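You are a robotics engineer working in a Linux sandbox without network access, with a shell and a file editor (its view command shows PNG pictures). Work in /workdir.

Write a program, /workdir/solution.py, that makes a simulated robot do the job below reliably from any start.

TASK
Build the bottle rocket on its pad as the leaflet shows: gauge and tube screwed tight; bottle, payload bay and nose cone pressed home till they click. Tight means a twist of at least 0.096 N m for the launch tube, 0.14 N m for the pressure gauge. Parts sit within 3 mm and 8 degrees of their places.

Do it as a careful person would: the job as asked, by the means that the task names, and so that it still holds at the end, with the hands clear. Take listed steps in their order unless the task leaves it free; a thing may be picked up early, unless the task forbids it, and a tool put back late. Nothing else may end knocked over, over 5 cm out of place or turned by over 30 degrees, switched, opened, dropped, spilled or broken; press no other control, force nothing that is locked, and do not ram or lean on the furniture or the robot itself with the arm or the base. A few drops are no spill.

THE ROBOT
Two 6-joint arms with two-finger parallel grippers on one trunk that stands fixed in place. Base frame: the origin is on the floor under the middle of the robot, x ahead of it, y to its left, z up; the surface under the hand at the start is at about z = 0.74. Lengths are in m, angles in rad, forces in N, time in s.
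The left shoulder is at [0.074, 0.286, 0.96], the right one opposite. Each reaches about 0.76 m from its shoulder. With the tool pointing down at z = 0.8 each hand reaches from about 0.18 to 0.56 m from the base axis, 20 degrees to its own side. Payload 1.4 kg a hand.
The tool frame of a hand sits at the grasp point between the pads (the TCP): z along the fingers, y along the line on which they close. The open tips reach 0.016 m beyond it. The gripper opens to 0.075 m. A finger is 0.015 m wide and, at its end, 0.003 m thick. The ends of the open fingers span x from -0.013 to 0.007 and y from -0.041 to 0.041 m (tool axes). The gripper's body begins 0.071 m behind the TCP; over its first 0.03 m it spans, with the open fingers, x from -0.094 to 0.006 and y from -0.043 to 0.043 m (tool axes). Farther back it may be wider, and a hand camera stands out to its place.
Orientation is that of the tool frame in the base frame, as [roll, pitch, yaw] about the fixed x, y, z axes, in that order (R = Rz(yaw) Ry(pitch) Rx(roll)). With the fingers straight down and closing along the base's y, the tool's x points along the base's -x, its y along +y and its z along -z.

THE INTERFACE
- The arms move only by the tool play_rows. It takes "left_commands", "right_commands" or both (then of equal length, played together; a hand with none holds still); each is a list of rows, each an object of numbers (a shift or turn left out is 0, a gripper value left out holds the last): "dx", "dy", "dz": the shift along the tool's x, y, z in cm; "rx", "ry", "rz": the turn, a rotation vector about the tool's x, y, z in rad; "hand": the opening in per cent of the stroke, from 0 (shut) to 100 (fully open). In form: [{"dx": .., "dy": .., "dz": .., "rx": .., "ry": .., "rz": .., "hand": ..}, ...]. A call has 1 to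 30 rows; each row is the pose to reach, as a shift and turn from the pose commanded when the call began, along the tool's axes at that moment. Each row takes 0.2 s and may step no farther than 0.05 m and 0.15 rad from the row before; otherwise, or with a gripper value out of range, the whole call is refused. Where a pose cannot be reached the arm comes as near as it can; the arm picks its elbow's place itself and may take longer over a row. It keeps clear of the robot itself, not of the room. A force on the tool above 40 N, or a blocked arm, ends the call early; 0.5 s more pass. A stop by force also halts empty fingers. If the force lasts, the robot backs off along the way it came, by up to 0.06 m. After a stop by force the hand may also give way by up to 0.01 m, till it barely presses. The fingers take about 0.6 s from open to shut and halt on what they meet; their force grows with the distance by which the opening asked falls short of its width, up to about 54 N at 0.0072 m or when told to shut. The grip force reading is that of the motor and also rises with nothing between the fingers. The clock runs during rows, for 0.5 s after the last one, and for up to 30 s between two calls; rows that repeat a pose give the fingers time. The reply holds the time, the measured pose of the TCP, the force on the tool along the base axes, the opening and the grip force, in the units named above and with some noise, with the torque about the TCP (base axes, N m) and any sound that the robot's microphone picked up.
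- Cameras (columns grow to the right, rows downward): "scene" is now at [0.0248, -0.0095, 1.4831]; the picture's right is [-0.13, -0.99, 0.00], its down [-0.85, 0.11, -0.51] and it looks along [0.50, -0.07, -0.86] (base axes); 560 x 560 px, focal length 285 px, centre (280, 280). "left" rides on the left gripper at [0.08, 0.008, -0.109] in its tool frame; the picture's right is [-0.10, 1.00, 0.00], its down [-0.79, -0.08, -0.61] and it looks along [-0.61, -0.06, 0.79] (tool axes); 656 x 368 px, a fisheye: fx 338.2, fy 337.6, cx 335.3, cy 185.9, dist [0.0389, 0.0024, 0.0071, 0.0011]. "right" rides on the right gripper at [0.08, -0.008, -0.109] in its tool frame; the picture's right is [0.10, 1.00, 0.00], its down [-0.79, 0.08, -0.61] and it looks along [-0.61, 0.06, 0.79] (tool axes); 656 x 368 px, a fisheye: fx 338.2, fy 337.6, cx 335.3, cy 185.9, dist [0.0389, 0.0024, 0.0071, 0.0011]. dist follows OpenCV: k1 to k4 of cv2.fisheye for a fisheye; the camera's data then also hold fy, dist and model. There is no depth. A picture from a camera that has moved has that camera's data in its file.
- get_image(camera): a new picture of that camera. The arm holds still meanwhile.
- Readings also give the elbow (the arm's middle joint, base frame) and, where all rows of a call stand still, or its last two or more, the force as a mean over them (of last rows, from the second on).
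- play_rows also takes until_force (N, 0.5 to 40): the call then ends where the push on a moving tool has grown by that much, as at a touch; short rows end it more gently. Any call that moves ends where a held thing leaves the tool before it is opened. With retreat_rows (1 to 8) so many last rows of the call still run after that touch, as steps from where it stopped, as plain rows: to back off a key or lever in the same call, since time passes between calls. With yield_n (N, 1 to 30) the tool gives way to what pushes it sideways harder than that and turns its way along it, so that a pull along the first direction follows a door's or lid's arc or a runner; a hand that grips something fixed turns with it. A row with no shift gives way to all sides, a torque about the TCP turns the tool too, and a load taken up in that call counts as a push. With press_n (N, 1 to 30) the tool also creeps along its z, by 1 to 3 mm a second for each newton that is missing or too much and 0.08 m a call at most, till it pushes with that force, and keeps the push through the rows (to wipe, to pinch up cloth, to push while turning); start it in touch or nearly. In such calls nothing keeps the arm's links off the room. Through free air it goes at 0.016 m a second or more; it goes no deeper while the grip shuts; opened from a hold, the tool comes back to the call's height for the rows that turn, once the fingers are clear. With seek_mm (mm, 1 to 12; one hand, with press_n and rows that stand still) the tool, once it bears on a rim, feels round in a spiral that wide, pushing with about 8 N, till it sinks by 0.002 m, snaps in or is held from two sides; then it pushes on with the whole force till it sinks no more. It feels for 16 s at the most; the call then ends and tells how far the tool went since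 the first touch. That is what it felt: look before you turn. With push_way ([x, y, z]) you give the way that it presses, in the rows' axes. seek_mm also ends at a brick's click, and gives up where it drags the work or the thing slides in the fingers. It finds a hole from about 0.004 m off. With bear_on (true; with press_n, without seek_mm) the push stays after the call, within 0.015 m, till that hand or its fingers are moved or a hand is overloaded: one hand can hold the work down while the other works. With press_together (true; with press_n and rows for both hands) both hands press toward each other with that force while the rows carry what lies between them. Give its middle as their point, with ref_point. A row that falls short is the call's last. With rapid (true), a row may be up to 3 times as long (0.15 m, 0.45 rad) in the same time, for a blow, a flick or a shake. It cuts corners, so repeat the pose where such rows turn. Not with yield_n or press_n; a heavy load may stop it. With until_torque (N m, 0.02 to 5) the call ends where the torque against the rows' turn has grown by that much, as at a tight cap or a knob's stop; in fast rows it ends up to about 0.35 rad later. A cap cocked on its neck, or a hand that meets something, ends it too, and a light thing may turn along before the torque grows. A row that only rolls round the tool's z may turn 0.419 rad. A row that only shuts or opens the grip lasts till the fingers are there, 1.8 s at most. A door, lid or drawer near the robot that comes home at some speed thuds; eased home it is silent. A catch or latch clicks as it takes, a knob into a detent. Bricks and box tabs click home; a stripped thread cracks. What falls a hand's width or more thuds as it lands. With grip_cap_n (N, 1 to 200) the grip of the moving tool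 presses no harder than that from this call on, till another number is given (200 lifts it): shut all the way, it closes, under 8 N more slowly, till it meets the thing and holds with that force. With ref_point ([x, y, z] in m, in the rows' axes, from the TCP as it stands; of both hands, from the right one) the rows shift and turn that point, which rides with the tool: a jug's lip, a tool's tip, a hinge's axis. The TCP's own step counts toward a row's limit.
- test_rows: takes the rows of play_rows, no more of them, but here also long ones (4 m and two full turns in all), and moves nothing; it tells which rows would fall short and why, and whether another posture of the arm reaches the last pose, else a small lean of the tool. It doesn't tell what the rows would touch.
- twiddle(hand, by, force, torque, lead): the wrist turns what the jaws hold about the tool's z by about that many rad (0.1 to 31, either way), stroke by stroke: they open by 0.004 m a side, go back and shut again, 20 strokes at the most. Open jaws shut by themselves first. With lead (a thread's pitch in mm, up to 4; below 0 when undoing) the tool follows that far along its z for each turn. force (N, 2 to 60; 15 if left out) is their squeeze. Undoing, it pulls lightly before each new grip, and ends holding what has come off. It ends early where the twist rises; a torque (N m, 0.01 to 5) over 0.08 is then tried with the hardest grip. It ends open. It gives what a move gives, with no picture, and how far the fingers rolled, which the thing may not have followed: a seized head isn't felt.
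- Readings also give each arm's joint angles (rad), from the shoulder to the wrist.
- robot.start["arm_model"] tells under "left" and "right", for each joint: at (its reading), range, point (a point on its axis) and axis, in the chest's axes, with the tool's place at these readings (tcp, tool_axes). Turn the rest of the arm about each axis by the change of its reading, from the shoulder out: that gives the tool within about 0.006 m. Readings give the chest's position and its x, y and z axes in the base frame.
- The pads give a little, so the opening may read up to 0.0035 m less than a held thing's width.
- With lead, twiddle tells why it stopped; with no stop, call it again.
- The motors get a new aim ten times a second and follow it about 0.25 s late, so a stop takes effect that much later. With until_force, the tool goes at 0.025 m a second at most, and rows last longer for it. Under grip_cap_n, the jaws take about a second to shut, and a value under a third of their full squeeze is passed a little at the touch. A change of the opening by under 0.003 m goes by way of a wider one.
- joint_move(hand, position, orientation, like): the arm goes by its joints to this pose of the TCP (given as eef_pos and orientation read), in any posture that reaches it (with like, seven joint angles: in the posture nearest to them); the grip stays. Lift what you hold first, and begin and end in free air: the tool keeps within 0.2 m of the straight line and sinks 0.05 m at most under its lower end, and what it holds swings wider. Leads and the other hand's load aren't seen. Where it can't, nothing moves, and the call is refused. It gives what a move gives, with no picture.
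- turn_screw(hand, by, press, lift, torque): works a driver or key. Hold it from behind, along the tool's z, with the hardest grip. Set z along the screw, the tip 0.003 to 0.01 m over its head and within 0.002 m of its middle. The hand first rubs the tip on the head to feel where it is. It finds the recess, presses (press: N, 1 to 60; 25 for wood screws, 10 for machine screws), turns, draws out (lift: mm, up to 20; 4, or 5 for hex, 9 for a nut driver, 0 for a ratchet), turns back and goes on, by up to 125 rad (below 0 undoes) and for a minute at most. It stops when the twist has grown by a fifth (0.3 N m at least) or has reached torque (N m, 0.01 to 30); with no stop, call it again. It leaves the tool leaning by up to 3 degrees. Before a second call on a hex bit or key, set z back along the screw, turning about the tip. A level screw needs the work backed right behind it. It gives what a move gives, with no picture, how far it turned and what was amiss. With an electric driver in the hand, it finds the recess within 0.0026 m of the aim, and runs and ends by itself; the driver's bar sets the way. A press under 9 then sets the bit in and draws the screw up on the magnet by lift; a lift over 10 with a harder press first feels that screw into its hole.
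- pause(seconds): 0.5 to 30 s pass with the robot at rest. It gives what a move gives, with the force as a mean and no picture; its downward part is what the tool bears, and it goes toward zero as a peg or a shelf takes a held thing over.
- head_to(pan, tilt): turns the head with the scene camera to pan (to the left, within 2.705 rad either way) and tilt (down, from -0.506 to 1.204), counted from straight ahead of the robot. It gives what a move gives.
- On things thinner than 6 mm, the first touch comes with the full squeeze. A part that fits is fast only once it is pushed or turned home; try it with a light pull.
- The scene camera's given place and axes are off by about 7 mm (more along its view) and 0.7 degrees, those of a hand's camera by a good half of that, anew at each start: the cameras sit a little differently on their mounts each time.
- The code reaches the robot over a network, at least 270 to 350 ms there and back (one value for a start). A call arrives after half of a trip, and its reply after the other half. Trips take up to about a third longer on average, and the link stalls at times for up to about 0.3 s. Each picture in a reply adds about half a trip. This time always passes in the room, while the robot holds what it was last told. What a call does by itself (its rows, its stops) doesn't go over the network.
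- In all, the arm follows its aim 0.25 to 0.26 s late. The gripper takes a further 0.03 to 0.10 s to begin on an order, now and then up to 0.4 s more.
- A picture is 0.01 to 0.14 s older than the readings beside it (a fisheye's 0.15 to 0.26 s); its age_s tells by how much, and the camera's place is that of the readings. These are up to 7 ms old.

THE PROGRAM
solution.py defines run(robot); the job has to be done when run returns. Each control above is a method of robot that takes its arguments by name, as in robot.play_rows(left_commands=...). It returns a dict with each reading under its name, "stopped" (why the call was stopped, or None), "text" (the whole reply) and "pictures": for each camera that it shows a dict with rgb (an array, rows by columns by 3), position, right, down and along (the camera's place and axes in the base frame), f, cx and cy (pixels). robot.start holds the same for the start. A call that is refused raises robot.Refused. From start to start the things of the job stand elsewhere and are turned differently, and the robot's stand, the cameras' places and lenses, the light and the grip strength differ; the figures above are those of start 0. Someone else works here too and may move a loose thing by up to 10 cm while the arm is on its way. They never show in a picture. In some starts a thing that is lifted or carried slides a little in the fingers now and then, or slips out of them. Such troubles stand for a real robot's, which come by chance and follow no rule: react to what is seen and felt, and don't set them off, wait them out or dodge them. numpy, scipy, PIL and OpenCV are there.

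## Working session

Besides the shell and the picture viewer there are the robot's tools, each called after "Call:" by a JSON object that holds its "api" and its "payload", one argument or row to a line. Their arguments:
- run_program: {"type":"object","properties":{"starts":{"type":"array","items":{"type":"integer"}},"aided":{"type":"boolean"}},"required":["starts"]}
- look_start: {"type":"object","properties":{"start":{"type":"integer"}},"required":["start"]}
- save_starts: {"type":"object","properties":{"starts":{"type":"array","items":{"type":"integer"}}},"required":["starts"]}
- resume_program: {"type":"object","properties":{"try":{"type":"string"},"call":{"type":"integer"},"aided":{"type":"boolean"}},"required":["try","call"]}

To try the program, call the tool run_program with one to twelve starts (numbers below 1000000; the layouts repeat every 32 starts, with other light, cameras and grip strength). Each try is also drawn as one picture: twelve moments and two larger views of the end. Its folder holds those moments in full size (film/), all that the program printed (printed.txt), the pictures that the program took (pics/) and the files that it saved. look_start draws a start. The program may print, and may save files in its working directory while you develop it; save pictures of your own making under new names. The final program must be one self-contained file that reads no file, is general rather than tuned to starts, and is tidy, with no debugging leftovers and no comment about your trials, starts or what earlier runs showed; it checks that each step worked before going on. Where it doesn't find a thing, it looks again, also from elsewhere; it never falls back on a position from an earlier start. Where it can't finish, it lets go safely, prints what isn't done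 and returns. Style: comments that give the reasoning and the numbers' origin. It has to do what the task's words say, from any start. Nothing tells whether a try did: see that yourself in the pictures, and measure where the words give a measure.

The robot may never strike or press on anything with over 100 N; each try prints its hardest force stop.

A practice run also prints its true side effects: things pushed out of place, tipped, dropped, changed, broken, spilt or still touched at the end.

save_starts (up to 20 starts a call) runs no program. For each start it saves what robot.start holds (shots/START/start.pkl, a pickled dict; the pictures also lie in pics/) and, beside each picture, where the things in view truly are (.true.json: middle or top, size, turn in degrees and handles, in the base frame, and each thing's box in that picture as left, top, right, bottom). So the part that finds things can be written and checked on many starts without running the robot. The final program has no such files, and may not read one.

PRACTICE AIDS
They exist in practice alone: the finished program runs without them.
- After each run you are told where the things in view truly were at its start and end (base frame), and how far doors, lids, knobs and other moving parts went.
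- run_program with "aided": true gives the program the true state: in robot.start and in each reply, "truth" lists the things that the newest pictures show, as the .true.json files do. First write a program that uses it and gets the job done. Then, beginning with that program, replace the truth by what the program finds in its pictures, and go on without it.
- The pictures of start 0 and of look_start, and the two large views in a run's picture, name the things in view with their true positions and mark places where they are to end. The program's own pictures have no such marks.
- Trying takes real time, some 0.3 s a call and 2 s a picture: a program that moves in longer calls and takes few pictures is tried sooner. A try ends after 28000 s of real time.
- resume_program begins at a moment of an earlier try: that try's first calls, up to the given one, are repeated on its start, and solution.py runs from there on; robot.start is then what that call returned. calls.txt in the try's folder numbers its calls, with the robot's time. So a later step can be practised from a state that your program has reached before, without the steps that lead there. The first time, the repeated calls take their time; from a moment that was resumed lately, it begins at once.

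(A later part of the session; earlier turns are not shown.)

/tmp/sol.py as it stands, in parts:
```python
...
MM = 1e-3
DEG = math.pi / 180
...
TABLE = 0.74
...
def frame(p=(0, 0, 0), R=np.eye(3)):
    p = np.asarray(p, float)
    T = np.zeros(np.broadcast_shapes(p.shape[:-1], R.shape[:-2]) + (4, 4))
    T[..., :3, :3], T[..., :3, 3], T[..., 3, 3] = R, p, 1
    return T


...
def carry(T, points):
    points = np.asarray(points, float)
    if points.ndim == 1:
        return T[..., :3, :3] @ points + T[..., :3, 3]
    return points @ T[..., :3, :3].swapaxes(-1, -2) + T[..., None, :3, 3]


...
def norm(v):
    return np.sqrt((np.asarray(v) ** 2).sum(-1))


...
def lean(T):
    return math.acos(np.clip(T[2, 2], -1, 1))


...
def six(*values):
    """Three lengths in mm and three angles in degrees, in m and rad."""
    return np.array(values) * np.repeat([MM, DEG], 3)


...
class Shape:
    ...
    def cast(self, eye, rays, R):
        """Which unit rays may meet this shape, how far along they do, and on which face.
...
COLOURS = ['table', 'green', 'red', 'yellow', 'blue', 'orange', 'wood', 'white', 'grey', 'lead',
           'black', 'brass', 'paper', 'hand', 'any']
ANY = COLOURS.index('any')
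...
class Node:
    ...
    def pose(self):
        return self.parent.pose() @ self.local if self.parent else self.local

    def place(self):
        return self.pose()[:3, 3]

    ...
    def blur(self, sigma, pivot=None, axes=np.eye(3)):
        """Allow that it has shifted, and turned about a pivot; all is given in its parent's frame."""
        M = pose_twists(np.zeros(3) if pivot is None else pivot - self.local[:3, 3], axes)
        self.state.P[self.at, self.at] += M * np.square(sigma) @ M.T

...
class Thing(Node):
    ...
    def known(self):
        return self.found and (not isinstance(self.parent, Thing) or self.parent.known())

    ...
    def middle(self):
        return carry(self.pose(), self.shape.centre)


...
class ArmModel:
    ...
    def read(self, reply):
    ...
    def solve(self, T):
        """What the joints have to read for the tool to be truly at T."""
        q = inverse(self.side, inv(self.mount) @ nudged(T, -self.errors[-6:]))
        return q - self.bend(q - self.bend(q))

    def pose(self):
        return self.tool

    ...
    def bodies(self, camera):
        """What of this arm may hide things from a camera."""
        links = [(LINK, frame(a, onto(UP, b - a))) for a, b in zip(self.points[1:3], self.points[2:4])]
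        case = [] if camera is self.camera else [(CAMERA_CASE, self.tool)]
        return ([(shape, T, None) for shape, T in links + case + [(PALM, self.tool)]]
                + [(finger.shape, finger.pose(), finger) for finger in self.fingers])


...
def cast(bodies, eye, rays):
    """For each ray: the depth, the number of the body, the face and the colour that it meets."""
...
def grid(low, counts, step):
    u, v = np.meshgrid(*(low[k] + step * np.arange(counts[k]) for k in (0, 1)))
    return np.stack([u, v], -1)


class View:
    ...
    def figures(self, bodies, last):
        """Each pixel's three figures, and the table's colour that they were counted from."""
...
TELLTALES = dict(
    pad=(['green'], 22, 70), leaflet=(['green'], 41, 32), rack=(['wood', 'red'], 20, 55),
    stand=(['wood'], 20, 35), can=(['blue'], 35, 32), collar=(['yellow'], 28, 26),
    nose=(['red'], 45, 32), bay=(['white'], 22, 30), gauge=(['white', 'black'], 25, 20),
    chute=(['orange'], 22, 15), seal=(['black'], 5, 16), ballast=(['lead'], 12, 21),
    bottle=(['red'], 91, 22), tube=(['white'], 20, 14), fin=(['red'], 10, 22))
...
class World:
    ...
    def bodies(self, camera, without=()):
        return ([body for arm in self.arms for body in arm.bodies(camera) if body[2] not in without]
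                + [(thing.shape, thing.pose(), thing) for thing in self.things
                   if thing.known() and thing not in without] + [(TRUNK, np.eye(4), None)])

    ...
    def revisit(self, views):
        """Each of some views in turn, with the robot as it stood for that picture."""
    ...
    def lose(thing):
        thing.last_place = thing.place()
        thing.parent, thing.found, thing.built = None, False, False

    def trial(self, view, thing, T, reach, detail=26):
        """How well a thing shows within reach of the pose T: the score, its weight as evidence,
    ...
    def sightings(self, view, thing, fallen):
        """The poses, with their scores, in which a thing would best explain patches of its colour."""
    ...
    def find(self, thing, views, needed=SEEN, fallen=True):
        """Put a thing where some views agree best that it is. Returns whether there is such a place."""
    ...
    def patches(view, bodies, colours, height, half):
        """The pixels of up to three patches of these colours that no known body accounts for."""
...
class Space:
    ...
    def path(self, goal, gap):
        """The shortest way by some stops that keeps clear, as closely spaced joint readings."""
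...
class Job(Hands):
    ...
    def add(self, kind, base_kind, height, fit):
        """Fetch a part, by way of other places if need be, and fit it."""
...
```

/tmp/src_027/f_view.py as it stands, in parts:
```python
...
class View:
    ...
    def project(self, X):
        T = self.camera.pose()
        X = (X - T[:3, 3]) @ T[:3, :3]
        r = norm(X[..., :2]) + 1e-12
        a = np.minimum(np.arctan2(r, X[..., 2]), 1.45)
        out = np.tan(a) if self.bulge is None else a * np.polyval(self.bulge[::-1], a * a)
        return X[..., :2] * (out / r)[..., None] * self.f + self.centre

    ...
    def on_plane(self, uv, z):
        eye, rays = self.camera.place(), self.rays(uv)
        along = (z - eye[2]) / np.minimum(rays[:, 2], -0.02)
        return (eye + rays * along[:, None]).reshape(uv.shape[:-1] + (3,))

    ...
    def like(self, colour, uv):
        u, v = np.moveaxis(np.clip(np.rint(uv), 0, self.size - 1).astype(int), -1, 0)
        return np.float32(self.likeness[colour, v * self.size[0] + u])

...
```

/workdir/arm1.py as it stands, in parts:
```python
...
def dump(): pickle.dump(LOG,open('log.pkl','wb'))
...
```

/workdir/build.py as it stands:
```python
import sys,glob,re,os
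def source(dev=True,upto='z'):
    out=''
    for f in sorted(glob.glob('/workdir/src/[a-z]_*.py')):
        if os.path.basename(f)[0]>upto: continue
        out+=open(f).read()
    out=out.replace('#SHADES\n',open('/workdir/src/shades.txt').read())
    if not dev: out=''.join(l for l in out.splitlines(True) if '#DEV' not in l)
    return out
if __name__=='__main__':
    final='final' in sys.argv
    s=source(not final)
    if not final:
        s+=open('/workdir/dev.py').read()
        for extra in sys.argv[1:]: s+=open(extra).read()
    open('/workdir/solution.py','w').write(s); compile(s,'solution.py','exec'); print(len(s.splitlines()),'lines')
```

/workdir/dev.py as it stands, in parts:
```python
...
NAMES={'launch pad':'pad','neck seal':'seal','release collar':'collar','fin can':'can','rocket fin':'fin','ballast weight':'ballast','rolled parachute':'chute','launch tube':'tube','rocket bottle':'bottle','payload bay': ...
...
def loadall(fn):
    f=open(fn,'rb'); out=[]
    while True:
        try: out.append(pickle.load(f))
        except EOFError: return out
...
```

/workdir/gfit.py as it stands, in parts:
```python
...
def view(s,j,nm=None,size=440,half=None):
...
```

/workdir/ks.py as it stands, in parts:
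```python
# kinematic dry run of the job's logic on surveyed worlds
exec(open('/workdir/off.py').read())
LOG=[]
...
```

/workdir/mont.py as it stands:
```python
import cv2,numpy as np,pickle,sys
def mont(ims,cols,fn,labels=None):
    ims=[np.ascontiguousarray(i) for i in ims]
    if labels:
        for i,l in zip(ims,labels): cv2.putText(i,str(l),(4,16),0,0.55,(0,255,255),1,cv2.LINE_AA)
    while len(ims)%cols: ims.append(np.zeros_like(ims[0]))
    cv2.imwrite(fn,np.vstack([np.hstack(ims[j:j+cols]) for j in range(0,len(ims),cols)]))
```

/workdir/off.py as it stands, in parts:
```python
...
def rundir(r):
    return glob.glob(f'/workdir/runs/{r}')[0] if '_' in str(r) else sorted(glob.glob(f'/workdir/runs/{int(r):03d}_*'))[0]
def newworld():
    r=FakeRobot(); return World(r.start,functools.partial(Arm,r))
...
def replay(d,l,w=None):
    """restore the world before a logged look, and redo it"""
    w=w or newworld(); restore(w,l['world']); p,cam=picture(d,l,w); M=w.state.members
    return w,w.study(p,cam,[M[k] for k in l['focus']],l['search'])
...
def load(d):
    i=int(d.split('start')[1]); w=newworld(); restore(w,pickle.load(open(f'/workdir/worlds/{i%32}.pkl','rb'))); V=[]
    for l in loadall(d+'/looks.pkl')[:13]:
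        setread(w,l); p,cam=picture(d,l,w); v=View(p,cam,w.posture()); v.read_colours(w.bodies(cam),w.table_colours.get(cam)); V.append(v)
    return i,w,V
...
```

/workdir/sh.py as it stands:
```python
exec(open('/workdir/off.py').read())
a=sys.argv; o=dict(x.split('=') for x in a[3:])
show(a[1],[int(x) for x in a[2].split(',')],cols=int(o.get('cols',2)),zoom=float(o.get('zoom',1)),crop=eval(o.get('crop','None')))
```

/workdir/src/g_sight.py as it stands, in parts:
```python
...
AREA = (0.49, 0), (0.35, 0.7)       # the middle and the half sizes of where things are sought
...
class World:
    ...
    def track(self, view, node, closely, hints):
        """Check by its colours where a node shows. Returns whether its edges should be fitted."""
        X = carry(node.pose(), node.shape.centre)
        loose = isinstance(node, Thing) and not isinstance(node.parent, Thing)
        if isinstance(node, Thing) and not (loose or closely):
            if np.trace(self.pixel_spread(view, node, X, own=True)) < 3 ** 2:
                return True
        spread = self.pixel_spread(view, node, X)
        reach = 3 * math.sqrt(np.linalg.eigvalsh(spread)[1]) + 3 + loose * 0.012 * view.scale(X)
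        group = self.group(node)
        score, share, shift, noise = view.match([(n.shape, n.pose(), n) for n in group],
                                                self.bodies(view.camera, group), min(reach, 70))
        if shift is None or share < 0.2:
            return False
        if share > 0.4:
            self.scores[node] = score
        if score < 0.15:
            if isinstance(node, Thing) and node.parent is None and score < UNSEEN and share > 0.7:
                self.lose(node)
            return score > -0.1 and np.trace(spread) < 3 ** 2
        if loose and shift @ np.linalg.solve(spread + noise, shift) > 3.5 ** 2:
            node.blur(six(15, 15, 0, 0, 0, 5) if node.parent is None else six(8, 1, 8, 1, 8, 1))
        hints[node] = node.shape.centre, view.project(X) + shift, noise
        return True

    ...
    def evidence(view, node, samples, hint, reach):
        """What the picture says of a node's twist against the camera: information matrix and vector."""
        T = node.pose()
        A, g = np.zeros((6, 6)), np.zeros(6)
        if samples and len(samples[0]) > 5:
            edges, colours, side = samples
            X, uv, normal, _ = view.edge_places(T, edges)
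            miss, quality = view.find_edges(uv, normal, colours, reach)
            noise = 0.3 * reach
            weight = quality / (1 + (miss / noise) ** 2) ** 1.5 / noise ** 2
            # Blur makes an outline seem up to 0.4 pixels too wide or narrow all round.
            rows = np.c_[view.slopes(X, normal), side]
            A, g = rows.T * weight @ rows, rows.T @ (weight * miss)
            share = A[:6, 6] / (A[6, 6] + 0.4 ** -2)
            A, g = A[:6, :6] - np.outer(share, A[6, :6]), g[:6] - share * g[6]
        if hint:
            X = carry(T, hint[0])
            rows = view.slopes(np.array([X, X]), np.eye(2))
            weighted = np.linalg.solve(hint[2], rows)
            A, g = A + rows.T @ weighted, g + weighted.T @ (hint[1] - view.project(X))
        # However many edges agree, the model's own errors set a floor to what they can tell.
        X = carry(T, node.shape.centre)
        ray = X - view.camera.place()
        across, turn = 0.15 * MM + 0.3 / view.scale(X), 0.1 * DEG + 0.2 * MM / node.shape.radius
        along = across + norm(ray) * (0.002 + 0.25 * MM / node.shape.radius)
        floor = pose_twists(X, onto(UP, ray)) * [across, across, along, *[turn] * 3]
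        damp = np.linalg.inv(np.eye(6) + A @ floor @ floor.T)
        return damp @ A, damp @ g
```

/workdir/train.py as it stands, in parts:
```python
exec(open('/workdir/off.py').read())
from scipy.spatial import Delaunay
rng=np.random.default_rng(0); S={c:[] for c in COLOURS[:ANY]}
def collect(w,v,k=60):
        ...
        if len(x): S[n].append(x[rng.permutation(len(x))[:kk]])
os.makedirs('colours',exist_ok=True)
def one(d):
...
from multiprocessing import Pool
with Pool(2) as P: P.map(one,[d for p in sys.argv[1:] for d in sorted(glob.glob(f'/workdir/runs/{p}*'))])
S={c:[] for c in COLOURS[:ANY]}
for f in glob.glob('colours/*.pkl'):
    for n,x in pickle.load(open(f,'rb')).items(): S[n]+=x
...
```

View /workdir/v/a.png

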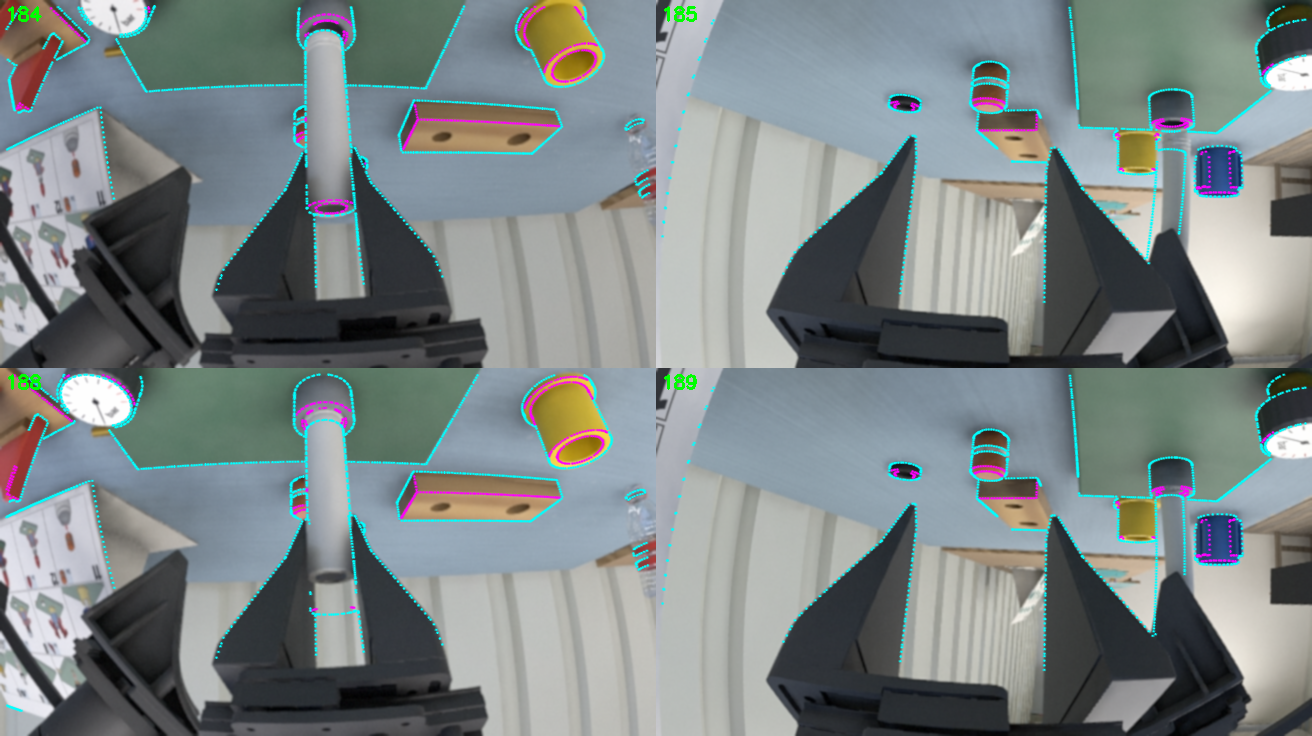

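```bash
cd /workdir && sed -n 1,23p src/f_view.py; sed -n 93,170p src/f_view.py; cat gmm.py; sed -n 41,80p off.py
```

```text
# ---------------------------------------------------------------------------
# Pictures: colours, templates and edges
# ---------------------------------------------------------------------------

# A pixel is described by log(red / green), log(blue / green) and log brightness, each less the
# table's, which takes out the light and the camera's colour cast. Each row is one shade of a
# colour: the mean of these three, their standard deviations, and their correlations.
#SHADES


def shade_weights():
    """Each shade's log likelihood, as weights on the products of a pixel's three figures."""
    rows = []
    for _, *figures in SHADES:
        mean, sigma, (ab, ac, bc) = np.reshape(figures, (3, 3))
        C = np.array([[1, ab, ac], [ab, 1, bc], [ac, bc, 1]]) * np.outer(sigma, sigma)
        M = np.c_[np.eye(3), -mean]
        Q = -0.5 * M.T @ np.linalg.inv(C) @ M
        Q[3, 3] -= 0.5 * math.log(np.linalg.det(C))
        rows.append((Q * (2 - np.eye(4)))[np.triu_indices(4)])
    return np.float32(rows)
        return np.hstack([D, np.cross(X, D)])

    def figures(self, bodies, last):
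        """Each pixel's three figures, and the table's colour that they were counted from."""
        logs = np.log(self.rgb + 8) @ np.float32([[1, 0, 1 / 3], [-1, -1, 1 / 3], [0, 1, 1 / 3]])
        uv = grid((6, 6), self.size // 12, 12)
        x, y, _ = np.moveaxis(self.on_plane(uv, TABLE), -1, 0)
        bare = logs[uv[..., 1], uv[..., 0]][
            (self.cast(bodies, uv)[1] < 0) & (x > 0.2) & (x < 0.8) & (abs(y) < 0.6)]
        # The table is the commonest greyish blue in sight.
        bare = bare[(norm(bare[:, :2] - [-0.12, 0.1]) < 0.25) & (bare[:, 1] > bare[:, 0] - 0.03)]
        table = np.median(bare, 0) if len(bare) > 40 or last is None and len(bare) else last
        if table is None:
            raise Trouble('the table is not in sight')
        return logs - table, table

    def read_colours(self, bodies, last):
        figures, table = self.figures(bodies, last)
        terms = np.vstack([figures.reshape(-1, 3).T, np.ones((1, self.size.prod()), np.float32)])
        i, j = np.triu_indices(4)
        odds = self.WEIGHTS @ (terms[i] * terms[j])
        # -2 is the log likelihood of a colour that belongs to nothing here.
        best = np.maximum(odds.max(0), -2)
        self.likeness = np.full((len(COLOURS), self.size.prod()), 0.6, np.float16)
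        for c, colour in enumerate(COLOURS[:ANY]):
            own = odds[[name == colour for name, *_ in SHADES]].max(0)
            self.likeness[c] = 1 / (1 + ((best - own) / 3) ** 2)
        self.brightness = math.exp(table[2])
        return table

    def like(self, colour, uv):
        u, v = np.moveaxis(np.clip(np.rint(uv), 0, self.size - 1).astype(int), -1, 0)
        return np.float32(self.likeness[colour, v * self.size[0] + u])

    def match(self, group, others, reach, detail=26):
        """Slide a drawing of some bodies over the picture, by up to reach pixels.

        Returns a score from -1 (not there) over 0 (can't tell) to 1, the share of the drawing
        that is in sight, the best shift, and that shift's covariance."""
        corners = np.vstack([carry(T, shape.corners) for shape, T, _ in group])
        uv = np.clip(self.project(corners), -0.3 * self.size, 1.3 * self.size)
        step = max(1.0, math.sqrt(np.ptp(uv, axis=0).prod()) / detail, reach / 24)
        n = math.ceil(reach / step)
        counts = (np.ptp(uv, axis=0) / step).astype(int) + 8 + 2 * n
        uv = grid(uv.min(0) - (n + 3) * step, counts, step)
        inner = slice(n, counts[1] - n), slice(n, counts[0] - n)
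        depth, who, _, colour = self.cast(group, uv[inner])
        behind, _, _, backdrop = self.cast(others, uv)
        drawn = (who >= 0) & (colour != ANY)
        if not drawn.any():
            return 0, 0, None, None
        clear = self.shows(uv) & (behind > depth.min())
        seen = drawn & (depth < behind[inner] + 0.002)
        share = (seen & clear[inner]).sum() / drawn.sum()
        if seen.sum() < 8:
            return 0, share, None, None
        usual = self.like(backdrop, uv)

        def slide(values, mask):
            return cv2.matchTemplate(np.float32(values * clear), np.float32(mask), cv2.TM_CCORR)

        gains = {c: self.like(c, uv) - usual for c in np.unique(colour[seen])}
        gain = sum(slide(values, seen & (colour == c)) for c, values in gains.items())
        count = slide(1, seen)
        # Its colours have to end at its outline.
        near, far = (cv2.dilate(np.uint8(who >= 0), np.ones((k, k))) for k in (3, 7))
        stray = slide(np.max([0 * usual, *gains.values()], 0), far > near) / (slide(1, far > near) + 4)
        scores = gain / np.maximum(count, max(0.5 * seen.sum(), 10)) - 0.8 * stray
        shifts = grid((-n * step, -n * step), scores.shape[::-1], step).reshape(-1, 2)
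        scores = scores.ravel()
        best = scores.argmax()
        weights = np.exp((scores - scores[best]) / 0.03)
        weights /= weights.sum()
        near_best = weights * (norm(shifts - shifts[best]) < 1.5 * step)
        shift = near_best @ shifts / near_best.sum()
        spread = (shifts - shift).T * weights @ (shifts - shift) + np.eye(2) * (1 + 0.7 * step) ** 2
        return scores[best], count.ravel()[best] / drawn.sum(), shift, spread

import pickle,numpy as np
S=pickle.load(open('/tmp/S.pkl','rb')); out='SHADES = [\n'; rng=np.random.default_rng(0)
for n,x in S.items():
    if n=='table':
        out+='''    ('table', 0.000, 0.000, -0.010, 0.021, 0.029, 0.140, -0.59, 0.00, 0.00),
    ('table', 0.015, -0.020, -0.240, 0.028, 0.038, 0.140, -0.70, 0.00, 0.00),
    ('table', 0.025, -0.035, 0.480, 0.022, 0.028, 0.160, -0.60, 0.00, 0.00),
'''; continue
    if n=='paper':
        out+="    ('paper', 0.120, -0.090, 0.080, 0.035, 0.045, 0.300, -0.70, 0.00, 0.00),\n"; continue
    x=np.vstack(x).astype(float); K={'table':3,'white':2,'green':2,'hand':1,'wood':1,'black':1,'lead':2,'orange':2,'hand':1,'grey':1}.get(n,1)
    o=np.argsort(x[:,2]); r=np.zeros((len(x),K))
    for k,p in enumerate(np.array_split(o,K)): r[p,k]=1
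    for it in range(60):
        pi=r.sum(0)/len(x); mu=r.T@x/r.sum(0)[:,None]; C=[((x-mu[k]).T*r[:,k])@(x-mu[k])/r[:,k].sum()+np.diag([.008,.008,.05])**2 for k in range(K)]
        p=np.stack([pi[k]*np.exp(-.5*(((x-mu[k])@np.linalg.inv(C[k]))*(x-mu[k])).sum(1))/np.sqrt(np.linalg.det(C[k]))/15.75 for k in range(K)],1)
        r=p/(p.sum(1,keepdims=True)+0.02)
    for k in range(K):
        s=np.sqrt(np.diag(C[k])); R=C[k]/np.outer(s,s); s=s*1.15
        line=f"    ('{n}', "+', '.join([f'{v:.3f}' for v in [*mu[k],*s]]+[f'{v:.2f}' for v in (R[0,1],R[0,2],R[1,2])])+'),\n'; out+=line; print(line[:-1],len(x),pi[k].round(2))
open('/workdir/src/shades.txt','w').write(out+"    ('hand', -0.020, 0.000, -1.200, 0.110, 0.090, 0.250, -0.30, 0.00, 0.00),\n]\n")
def newworld():
    r=FakeRobot(); return World(r.start,functools.partial(Arm,r))
def picture(d,l,w):
    cam=w.state.members[l['camera']]; name='scene' if cam is w.head_camera else cam.parent.name
    return dict(l['pic'],rgb=np.array(Image.open(picfiles(d).get(l['n'],f"{d}/pics/000_{name}.png")).convert('RGB'))),cam
@functools.lru_cache(None)
def picfiles(d):
    calls=[int(x.split()[0]) for x in open(d+'/calls.txt') if 'get_image' in x]
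    fs=sorted((f for f in glob.glob(d+'/pics/*.png') if not os.path.basename(f).startswith('000')),key=lambda f:int(os.path.basename(f).split('_')[0]))
    return dict(zip(calls[::-1],fs[::-1]))
def replay(d,l,w=None):
    """restore the world before a logged look, and redo it"""
    w=w or newworld(); restore(w,l['world']); p,cam=picture(d,l,w); M=w.state.members
    return w,w.study(p,cam,[M[k] for k in l['focus']],l['search'])
def setread(w,l):
    M=w.state.members
    for a in w.arms:
        e=l['world']['members'][M.index(a)]; T=e['reading']
        a.read({f'{a.name}_eef_pos':T[:3,3],f'{a.name}_orientation':Rotation.from_matrix(T[:3,:3]).as_euler('xyz'),f'{a.name}_finger_gap':e['gap'],f'{a.name}_wrist_force':e['force'],f'{a.name}_moment':e['moment']})
    w.head.local=l['world']['members'][M.index(w.head)]['local']
def note(*a): pass
def rerun(d,each=None):
    """redo the survey of a run with the present code"""
    L=loadall(d+'/looks.pkl'); r=FakeRobot(); r.head_to=lambda **k:None; j=Job(r); w=j.world; M=w.state.members; it=iter(L); j.views=[]
    for a in w.arms: a.camera.local=L[0]['world']['members'][M.index(a.camera)]['local']
    def look(arm=None,*focus,widely=False):
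        l=next(it); setread(w,l); p,cam=picture(d,l,w); v=w.study(p,cam,focus,widely); j.views.append(v)
        if each: each(w,v,l)
        return v
    j.look=j.look_from_above=look; j.travel=j.park=lambda *a,**k:None; j.survey()
    return j
def errors(w,i):
    L=layout(i); out={}
    for k,T in L.items():
        t=w.parts[k]
        out[k]=(t.place()-T[:3,3])*1e3 if t.known() else None
    return out
def load(d):
    i=int(d.split('start')[1]); w=newworld(); restore(w,pickle.load(open(f'/workdir/worlds/{i%32}.pkl','rb'))); V=[]
    for l in loadall(d+'/looks.pkl')[:13]:
```

```bash
cd /workdir && export OMP_NUM_THREADS=1 OPENBLAS_NUM_THREADS=1; sed -n 73,88p src/f_view.py; sed -n 171,237p src/f_view.py; sed -n 80,100p off.py; python3 sh.py 028_start0 51,53,56 cols=2 2>&1 | tail -3; grep get_image runs/028_start0/calls.txt | tail -5 | cut -c1-80;  grep get_image runs/028_start4/calls.txt | awk '$1>280 && $1<320' | cut -c1-60 | tr '\n' ';'
```

```text
    def cast(self, bodies, uv):
        found = cast(bodies, self.camera.place(), self.rays(uv))
        return [a.reshape(uv.shape[:-1]) for a in found]

    def on_plane(self, uv, z):
        eye, rays = self.camera.place(), self.rays(uv)
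        along = (z - eye[2]) / np.minimum(rays[:, 2], -0.02)
        return (eye + rays * along[:, None]).reshape(uv.shape[:-1] + (3,))

    def shows(self, uv, margin=0):
        return ((uv >= margin) & (uv <= self.size - 1 - margin)).all(-1)

    def scale(self, X):
        """Pixels for each metre at X."""
        return self.f[0] / norm(X - self.camera.place())

    def outlines(self, nodes, bodies):
        """For each node, sample the edges that ought to show: points and tangents in its own
        frame, the colours on either side, and which side is the node's (0: both)."""
        eye, drafts = self.camera.place(), []
        for node in nodes:
            T = node.pose()
            edges = node.shape.edges(carry(inv(T), eye))
            apart = max(1.0, 2.5 / (self.scale(T[:3, 3]) * MM), len(edges) / 700)
            edges = edges[np.arange(0, len(edges), apart).astype(int)]
            X, uv, normal, stretch = self.edge_places(T, edges)
            keep = self.shows(uv, 6) & (stretch > 0.35)
            drafts.append((edges[keep], norm(X - eye)[keep],
                           uv[keep, None] + normal[keep, None] * np.c_[[-2.2, -0.5, 0.5, 2.2]]))
        hits = self.cast(bodies, np.vstack([draft[2] for draft in drafts]))
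        ends = np.cumsum([len(draft[0]) for draft in drafts])[:-1]
        samples = {}
        for node, (edges, distance, _), depth, who, face, colour in zip(
                nodes, drafts, *(np.split(a, ends) for a in hits)):
            own = who[:, 1:3] == [owner for _, _, owner in bodies].index(node)
            beyond = depth[:, 1:3] - distance[:, None]
            slop = 1 / self.scale(node.place())
            in_sight = ((beyond > np.where(own, -0.01, -0.002) - 3 * slop).all(1)
                        & (own & (beyond < 0.005 + 3 * slop)).any(1))
            face = 1000 * who + face
            crease = (face[:, 1] != face[:, 2]) | (abs(beyond[:, 0] - beyond[:, 1]) > 0.008)
            alone = (face[:, 0] == face[:, 1]) & (face[:, 2] == face[:, 3])
            contrast = ((colour[:, 1] != colour[:, 2]) & (colour[:, 0] == colour[:, 1])
                        & (colour[:, 2] == colour[:, 3]))
            painted = (own & (colour[:, 1:3] != ANY)).any(1)
            keep = in_sight & painted & (contrast | crease & alone & (node.kind != 'finger'))
            samples[node] = edges[keep], colour[keep, 1:3], (own[:, 0] * 1.0 - own[:, 1])[keep]
        return samples

    def edge_places(self, T, edges):
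        X = carry(T, edges[:, :3])
        uv = self.project(X)
        along = self.project(X + edges[:, 3:] @ T[:3, :3].T * 1e-4) - uv
        return X, uv, unit(along)[:, ::-1] * [1, -1], norm(along) / (1e-4 * self.scale(X))

    def find_edges(self, uv, normal, colours, reach):
        """How far along each normal the edge is found, and how well it shows (0 to 1)."""
        pitch = 0.5 if reach < 4 else 1.0
        n = round(1 / pitch)
        s = np.arange(-reach - 4, reach + 4.01, pitch)
        line = uv[:, None] + s[:, None] * normal[:, None]
        aside = normal[:, None, ::-1] * [1, -1]
        rgb = sum(cv2.remap(self.rgb, np.float32(line + k * aside), None, cv2.INTER_LINEAR,
                            borderMode=cv2.BORDER_REPLICATE) for k in (-1, 0, 1)) / 3
        lead = self.like(colours[:, :1], line) - self.like(colours[:, 1:], line)

        def at(values, pixels):
            """The values that many pixels on from each place within reach."""
            start = round((4 + pixels) * n)
            return values[:, start:start + len(s) - 8 * n]

        d = pitch
        before, here, after = (norm(at(rgb, k + d) - at(rgb, k - d)) / (2 * d * self.brightness)
                               for k in (-d, 0, d))
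        change = sum(at(lead, -k) - at(lead, k) for k in (1, 2, 3)) / 3
        s = s[4 * n:-4 * n]
        contrast = colours[:, :1] != colours[:, 1:]
        quality = here / (here + 0.04) * np.where(contrast, np.clip(0.35 + 0.5 * change, 0.05, 1), 0.6)
        quality *= (here > before) & (here >= after) & (here > 0.015)
        best = np.arange(len(uv)), (quality * np.exp(-(s / reach) ** 2)).argmax(1)
        before, here, after = before[best], here[best], after[best]
        peak = np.clip(0.5 * (before - after) / (before - 2 * here + after - 1e-9), -0.5, 0.5)
        return s[best[1]] + pitch * peak, quality[best]
    for l in loadall(d+'/looks.pkl')[:13]:
        setread(w,l); p,cam=picture(d,l,w); v=View(p,cam,w.posture()); v.read_colours(w.bodies(cam),w.table_colours.get(cam)); V.append(v)
    return i,w,V
def atlook(r,n):
    """a Job whose world is as it was just after the look at call n"""
    d=rundir(r); l=[l for l in loadall(d+'/looks.pkl') if l['n']==n][0]; j=Job(FakeRobot()); w,v=replay(d,l,j.world); j.view=v
    if l.get('grip'): j.grip=Grip(**l['grip'])
    return j
def show(r,ns,out='v/a.png',cols=2,after=True,zoom=1,crop=None):
    d=rundir(r); L=loadall(d+'/looks.pkl'); ims=[]
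    for l in L:
        if l['n'] in ns:
            w,v=replay(d,l); im=overlay(w,v,zoom,crop); im=cv2.resize(im,(656,368)) if im.shape[0]==560 and not crop else im
            cv2.putText(im,str(l['n']),(5,20),0,.6,(0,255,0),2); ims.append(im)
    ims+=[ims[0]*0]*(-len(ims)%cols)
    cv2.imwrite(out,np.vstack([np.hstack(ims[k:k+cols]) for k in range(0,len(ims),cols)]))
39 74.6 s get_image
47 86.2 s get_image
51 96.9 s get_image
53 102.1 s get_image
56 109.9 s get_image
282 551.2 s get_image;284 554.3 s get_image;287 561.5 s get_image;289 566.6 s get_image;292 575.8 s get_image;294 579.4 s get_image;296 582.0 s get_image;298 585.9 s get_image;300 589.3 s get_image;303 596.3 s get_image;305 599.1 s get_image;308 605.7 s get_image;311 611.6 s get_image;313 615.6 s get_image;315 619.4 s get_image;318 625.7 s get_image;
```

```bash
cd /workdir && export OMP_NUM_THREADS=1 OPENBLAS_NUM_THREADS=1; cp v/a.png v/b.png; python3 sh.py 028_start4 282,284,292,303 cols=2; python3 - <<'EOF'
import cv2,numpy as np
a=cv2.imread('/workdir/v/a.png'); b=cv2.imread('/workdir/v/b.png')
b=np.hstack([b[:368,656:],b[368:,:656]])
cv2.imwrite('/workdir/v/a.png',np.vstack([a,b]))
EOF
```

```text
(no output)
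```

View /workdir/v/a.png

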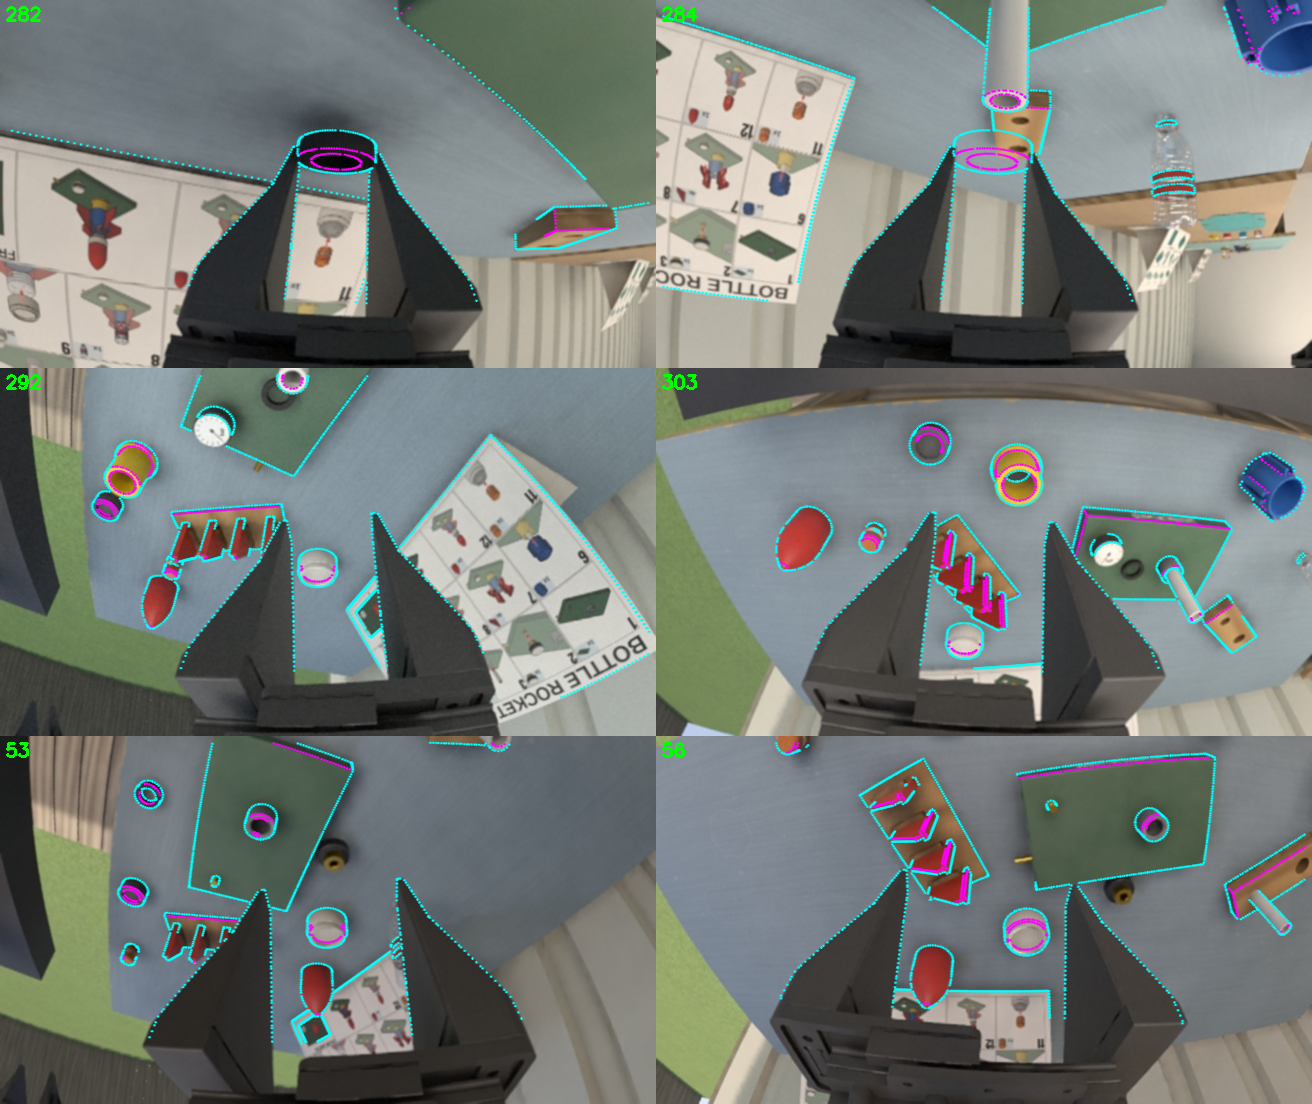

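```bash
cd /workdir && export OMP_NUM_THREADS=1 OPENBLAS_NUM_THREADS=1; cat > sub.py <<'EOF'
def sub(fn,a,b):
    fn='/workdir/'+(fn if fn in('dev.py','ks.py','off.py','gmm.py') else 'src/'+fn)
    s=open(fn).read(); assert s.count(a)==1,(fn,s.count(a),a); open(fn,'w').write(s.replace(a,b))
EOF
python3 - <<'EOF'
from sub import sub
sub('f_view.py','''        usual = self.like(backdrop, uv)
''','''        usual = self.like(backdrop, uv)
        # Beyond the table lies a pale wall, against which white proves nothing.
        wall = (behind > 8) & (abs(self.on_plane(uv, TABLE)[..., :2] - AREA[0]) > np.add(AREA[1], 0.1)).any(-1)
        usual[wall] = np.maximum(usual[wall], self.like(COLOURS.index('white'), uv[wall]))
''')
sub('g_sight.py','''            node.blur(six(15, 15, 0, 0, 0, 5) if node.parent is None else six(8, 1, 8, 1, 8, 1))
''','''            if node.parent is None:
                node.blur(six(15, 15, 0, 0, 0, 5))
            elif node.parent is view.camera.parent:
                node.blur(six(8, 0.3, 8, 0.3, 8, 0.3))      # it has slid between the pads
            else:
                return True
''')
sub('g_sight.py','''            weighted = np.linalg.solve(hint[2], rows)
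            A, g = A + rows.T @ weighted, g + weighted.T @ (hint[1] - view.project(X))''','''            miss = hint[1] - view.project(X)
            doubt = 1 + (reach > 0) * miss @ np.linalg.solve(hint[2], miss) / 2
            weighted = np.linalg.solve(hint[2] * doubt, rows)
            A, g = A + rows.T @ weighted, g + weighted.T @ miss''')
EOF
cat > train2.py <<'EOF'
# colour samples from close looks whose fit agrees with the truth
exec(open('/workdir/off.py').read())
src=open('/workdir/train.py').read(); exec(src[src.index('from scipy.spatial'):src.index("os.makedirs")])
def errs(w,truth):
    E={}
    for x in w.things:
        c=[t for t in truth or [] if NAMES.get(t['name'])==x.kind]
        if c and x.known() and x.kind not in('pad','rack','stand','bottle'):
            p=x.middle(); t=min(c,key=lambda t:norm(p-t['centre'])); E[x]=(p-t['centre'])*1e3
    return E
def one(d):
    global S
    S={c:[] for c in COLOURS[:ANY]}; L=[l for l in loadall(d+'/looks.pkl') if l['focus'] and l['n']<800]; w=newworld()
    for l in L[::max(1,len(L)//40)]:
        _,v=replay(d,l,w); E=errs(w,l['truth'])
        if len(E)<3: continue
        m=np.median(list(E.values()),0); near=[w.state.members[k] for k in l['focus']]
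        w.scores={x:1 for x,e in E.items() if norm(e-m)<3.5 and (x in near or x.built)}
        if w.scores: w.scores[w.parts['pad']]=1; collect(w,v,40)
    pickle.dump(S,open('colours/close_'+os.path.basename(d)+'.pkl','wb'))
from multiprocessing import Pool
with Pool(2) as P: P.map(one,[d for p in sys.argv[1:] for d in sorted(glob.glob(f'/workdir/runs/{p}*'))])
S={c:[] for c in COLOURS[:ANY]}; C={c:[] for c in COLOURS[:ANY]}
for f in glob.glob('colours/*.pkl'):
    for n,x in pickle.load(open(f,'rb')).items(): (C if 'close' in f else S)[n]+=x
for n in S:
    if C[n] and n not in('table','paper'):
        a,b=np.vstack(S[n]),np.vstack(C[n]); print(n,len(a),len(b),'old',*np.percentile(a,[5,50,95],axis=0).T,'new',*np.percentile(b,[5,50,95],axis=0).T)
        S[n]=[a,np.tile(b,(max(1,len(a)//len(b)),1))]
pickle.dump(S,open('/tmp/S.pkl','wb'))
EOF
time python3 train2.py 027 028; cat src/shades.txt
```

```text
green 11550 9240 old [-0.19 -0.14 -0.08] [-0.34 -0.28 -0.18] [-0.9  -0.43 -0.24] new [-0.18 -0.12 -0.  ] [-0.31 -0.25 -0.16] [-0.88 -0.44 -0.19]
red 9863 720 old [0.97 1.27 1.45] [-0.37 -0.18 -0.04] [-1.05 -0.74 -0.37] new [0.71 1.23 1.4 ] [-0.25 -0.16  0.03] [-1.58 -0.73 -0.42]
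yellow 7081 822 old [0.25 0.31 0.4 ] [-1.97 -1.36 -0.88] [-0.97 -0.39  0.08] new [0.23 0.3  0.35] [-1.87 -1.48 -0.86] [-1.06 -0.55 -0.14]
blue 6598 1120 old [-0.75 -0.52 -0.31] [0.43 0.54 0.71] [-1.27 -0.76 -0.39] new [-0.62 -0.42  0.73] [-0.11  0.49  0.62] [-1.21 -0.68  0.01]
white 11189 7446 old [0.09 0.13 0.17] [-0.17 -0.11 -0.05] [-0.05  0.27  0.57] new [0.08 0.13 0.16] [-0.14 -0.09 -0.04] [-0.25  0.3   0.6 ]
grey 9759 6962 old [-0.01  0.09  0.13] [-0.15 -0.07 -0.01] [-1.16 -0.5   0.01] new [-0.03  0.08  0.13] [-0.12 -0.05  0.03] [-1.35 -0.49  0.27]
black 8541 7540 old [-0.    0.07  0.14] [-0.11 -0.05  0.02] [-1.53 -1.02 -0.27] new [-0.02  0.05  0.13] [-0.16 -0.04  0.05] [-1.59 -1.18 -0.5 ]
brass 2729 4709 old [0.12 0.3  0.37] [-1.28 -0.91 -0.4 ] [-1.25 -0.56 -0.11] new [0.03 0.19 0.34] [-1.29 -1.07 -0.36] [-1.83 -1.46 -0.72]
SHADES = [
    ('table', 0.000, 0.000, -0.010, 0.021, 0.029, 0.140, -0.59, 0.00, 0.00),
    ('table', 0.015, -0.020, -0.240, 0.028, 0.038, 0.140, -0.70, 0.00, 0.00),
    ('table', 0.025, -0.035, 0.480, 0.022, 0.028, 0.160, -0.60, 0.00, 0.00),
    ('green', -0.131, -0.200, -0.774, 0.087, 0.077, 0.385, 0.45, 0.65, 0.01),
    ('green', -0.137, -0.286, -0.416, 0.031, 0.042, 0.127, -0.12, 0.34, 0.19),
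    ('red', 1.252, -0.194, -0.730, 0.154, 0.113, 0.239, -0.50, -0.41, 0.46),
    ('yellow', 0.311, -1.382, -0.384, 0.049, 0.339, 0.335, -0.65, -0.50, 0.55),
    ('blue', -0.529, 0.550, -0.769, 0.151, 0.090, 0.290, -0.87, 0.58, -0.66),
    ('orange', 0.624, -0.528, -0.674, 0.079, 0.152, 0.316, -0.93, -0.25, 0.28),
    ('orange', 0.645, -0.570, -0.229, 0.053, 0.117, 0.154, -0.90, -0.55, 0.47),
    ('wood', 0.380, -0.455, -0.367, 0.040, 0.066, 0.263, -0.59, -0.14, -0.06),
    ('white', 0.110, -0.092, 0.022, 0.050, 0.067, 0.195, -0.87, 0.07, 0.03),
    ('white', 0.133, -0.113, 0.300, 0.024, 0.034, 0.194, -0.74, 0.09, -0.04),
    ('grey', 0.081, -0.072, -0.502, 0.042, 0.044, 0.422, 0.09, 0.20, -0.06),
    ('lead', 0.072, -0.013, -1.146, 0.047, 0.062, 0.291, -0.59, -0.08, 0.10),
    ('lead', 0.101, -0.047, -0.617, 0.024, 0.034, 0.241, -0.63, 0.09, 0.01),
    ('black', 0.072, -0.045, -0.972, 0.051, 0.049, 0.426, -0.72, 0.07, -0.18),
    ('brass', 0.288, -0.922, -0.536, 0.082, 0.242, 0.311, -0.81, -0.01, 0.42),
    ('paper', 0.120, -0.090, 0.080, 0.035, 0.045, 0.300, -0.70, 0.00, 0.00),
    ('hand', 0.094, -0.069, -0.957, 0.054, 0.054, 0.197, -0.68, 0.27, -0.15),
    ('hand', -0.020, 0.000, -1.200, 0.110, 0.090, 0.250, -0.30, 0.00, 0.00),
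]
real	0m41.089s
user	1m2.335s
sys	0m0.552s
```

```bash
cd /workdir && export OMP_NUM_THREADS=1 OPENBLAS_NUM_THREADS=1; python3 - <<'EOF'
from sub import sub
sub('shades.txt',"    ('yellow'","    ('red', 0.950, -0.080, -1.450, 0.200, 0.110, 0.300, -0.50, 0.00, 0.00),\n    ('yellow'")
sub('shades.txt',"    ('white', 0.110,","    ('white', 0.110, -0.080, -0.300, 0.035, 0.045, 0.220, -0.75, 0.00, 0.00),\n    ('white', 0.110,")
sub('shades.txt',"    ('paper'","    ('brass', 0.190, -1.070, -1.460, 0.100, 0.270, 0.350, -0.50, 0.00, 0.00),\n    ('paper'")
sub('shades.txt',"0.072, -0.045, -0.972, 0.051, 0.049, 0.426","0.065, -0.045, -1.070, 0.051, 0.055, 0.426")
EOF
cat > an2.py <<'EOF'
# replay logged looks with the present code: scores and errors of the things in focus
exec(open('/workdir/off.py').read())
np.set_printoptions(precision=1)
d=rundir(sys.argv[1]); lo,hi=int(sys.argv[2]),int(sys.argv[3]); w=newworld()
for l in loadall(d+'/looks.pkl'):
    if lo<=l['n']<=hi and l['focus']:
        _,v=replay(d,l,w); s=f"{l['n']} {v.camera.parent.name[0]}"
        for k in l['focus']:
            x=w.state.members[k]; c=[t for t in l['truth'] or [] if NAMES.get(t['name'])==x.kind]; s+=f" | {x.kind} {w.scores.get(x,np.nan):.2f}"
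            if c and x.known(): t=min(c,key=lambda t:norm(x.middle()-t['centre'])); s+=f" e{(x.middle()-t['centre'])*1e3} t{lean(x.pose())/DEG:.0f}/{t['tilt']}"
        print(s)
EOF
python3 an2.py 028_start7 178 189; python3 an2.py 027_start4 176 182
cat > t2.py <<'EOF'
exec(open('/workdir/off.py').read())
d=rundir(sys.argv[1]); lo,hi=int(sys.argv[2]),int(sys.argv[3]); w=newworld(); V=[]
for l in loadall(d+'/looks.pkl'):
    if lo<=l['n']<=hi: V.append(replay(d,l,w)[1])
t=w.parts[sys.argv[4]]; w.lose(t) if t.found else 0
for v in w.revisit(V):
    c,h,half=TELLTALES[t.kind]
    print([v.on_plane(uv,TABLE+.02)[:2].round(2).tolist() for uv in w.patches(v,w.bodies(v.camera,[t]),c,h*MM,half*MM)],[(round(float(s),2),T[:3,3].round(3).tolist(),round(lean(T)/DEG)) for s,T in w.sightings(v,t,True)])
t0=time.time(); print(w.find(t,V),w.polls,t.place(),lean(t.pose())/DEG,time.time()-t0)
EOF
python3 t2.py 028_start4 286 303 seal
```

```text
178 l | tube 0.86 e[11.5  3.4 -0.1] t1/1
180 l | tube 0.79 e[10.9  2.5  0.3] t0/0 | socket 0.61
184 l | tube 0.76 e[10.4  3.   0.8] t0/0 | socket 0.55
185 r | tube 0.11 e[10.5  3.   0.8] t0/0 | socket 0.24
188 l | tube 0.59 e[15.2  3.  13. ] t1/4 | socket 0.48
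189 r | tube 0.02 e[15.1  3.  13.4] t0/4 | socket 0.26
180 l | tube 0.34 e[-6.9  1.2 -0.6] t1/0
[[0.27, 0.21], [0.18, -0.17], [0.18, -0.19]] []
[[0.71, 0.69], [0.4, 0.05], [0.41, 0.03]] [(0.26, [0.407, 0.037, 0.762], 0), (0.31, [0.407, 0.037, 0.762], 0)]
[[0.73, -0.28], [0.4, 0.03], [0.12, -0.11]] [(0.28, [0.407, 0.039, 0.762], 0)]
[[0.26, 0.21], [0.16, 0.56], [0.18, 0.33]] []
[[0.41, 0.03], [0.74, -0.28], [0.73, -0.23]] [(0.17, [0.407, 0.038, 0.762], 0)]
[[0.19, 0.28], [0.15, 0.11], [0.19, 0.22]] [(0.35, [0.177, 0.265, 0.74], 0), (0.32, [0.179, 0.198, 0.74], 0)]
[[0.73, -0.24], [0.79, 0.07], [0.74, -0.29]] []
[[0.18, -0.28], [0.18, -0.23], [0.18, -0.2]] []
False [(0.23, [0.18, 0.26]), (0.21, [0.18, 0.2]), (0.1, [0.41, 0.04])] [ 0.01 -0.    0.02] 141.98338311848903 0.5666301250457764
```

```bash
cd /workdir && export OMP_NUM_THREADS=1 OPENBLAS_NUM_THREADS=1; cat > t3.py <<'EOF'
exec(open('/workdir/off.py').read())
d=rundir('028_start4'); w=newworld(); ims=[]
for l in loadall(d+'/looks.pkl'):
    if l['n'] in (289,292,296,303):
        v=replay(d,l,w)[1]; t=w.parts['seal']; T=frame([.407,.038,.762]); uv=v.project(carry(T,t.shape.centre)).astype(int)
        g=grid(uv-24,(48,48),1); f,_=v.figures(w.bodies(v.camera),w.table_colours[v.camera]); g=np.clip(g,0,v.size-1)
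        who=v.cast([(t.shape,T,None)],g)[1]>=0; F=f[g[...,1],g[...,0]]
        print(l['n'],'ring',np.median(F[who],0),'round',np.median(F[~who],0),[(c,float(v.like(COLOURS.index(c),g[who]).mean().round(2)),float(v.like(COLOURS.index(c),g[~who]).mean().round(2))) for c in('black','green')],w.trial(v,t,T,.008)[:2])
        ims.append(np.vstack([np.clip(v.rgb[g[...,1],g[...,0]][...,::-1]*1.5,0,255)]+[np.dstack([v.like(COLOURS.index(c),g)*255]*3) for c in('black','green')]))
cv2.imwrite('v/a.png',cv2.resize(np.uint8(np.hstack(ims)),None,fx=4,fy=4,interpolation=0))
EOF
python3 t3.py
```

```text
289 ring [ 0.09 -0.14 -0.94] round [-0.09 -0.26 -0.45] [('black', 0.5899999737739563, 0.009999999776482582), ('green', 0.3199999928474426, 0.9900000095367432)] (np.float64(0.26517567177662393), np.float64(0.9723987575489207))
292 ring [ 0.12 -0.13 -0.87] round [-0.06 -0.24 -0.38] [('black', 0.5099999904632568, 0.10000000149011612), ('green', 0.23999999463558197, 0.8100000023841858)] (np.float64(0.33825897996443033), np.float64(0.7098445595854922))
296 ring [ 0.07 -0.15 -1.03] round [-0.12 -0.27 -0.46] [('black', 0.5299999713897705, 0.019999999552965164), ('green', 0.33000001311302185, 0.9300000071525574)] (np.float64(0.17272119354783444), np.float64(0.9349652574136408))
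303 ring [ 0.04 -0.18 -1.06] round [-0.14 -0.3  -0.42] [('black', 0.4300000071525574, 0.029999999329447746), ('green', 0.4300000071525574, 0.8899999856948853)] (np.float64(-0.006284187779282063), np.float64(0.7632834267976266))
```

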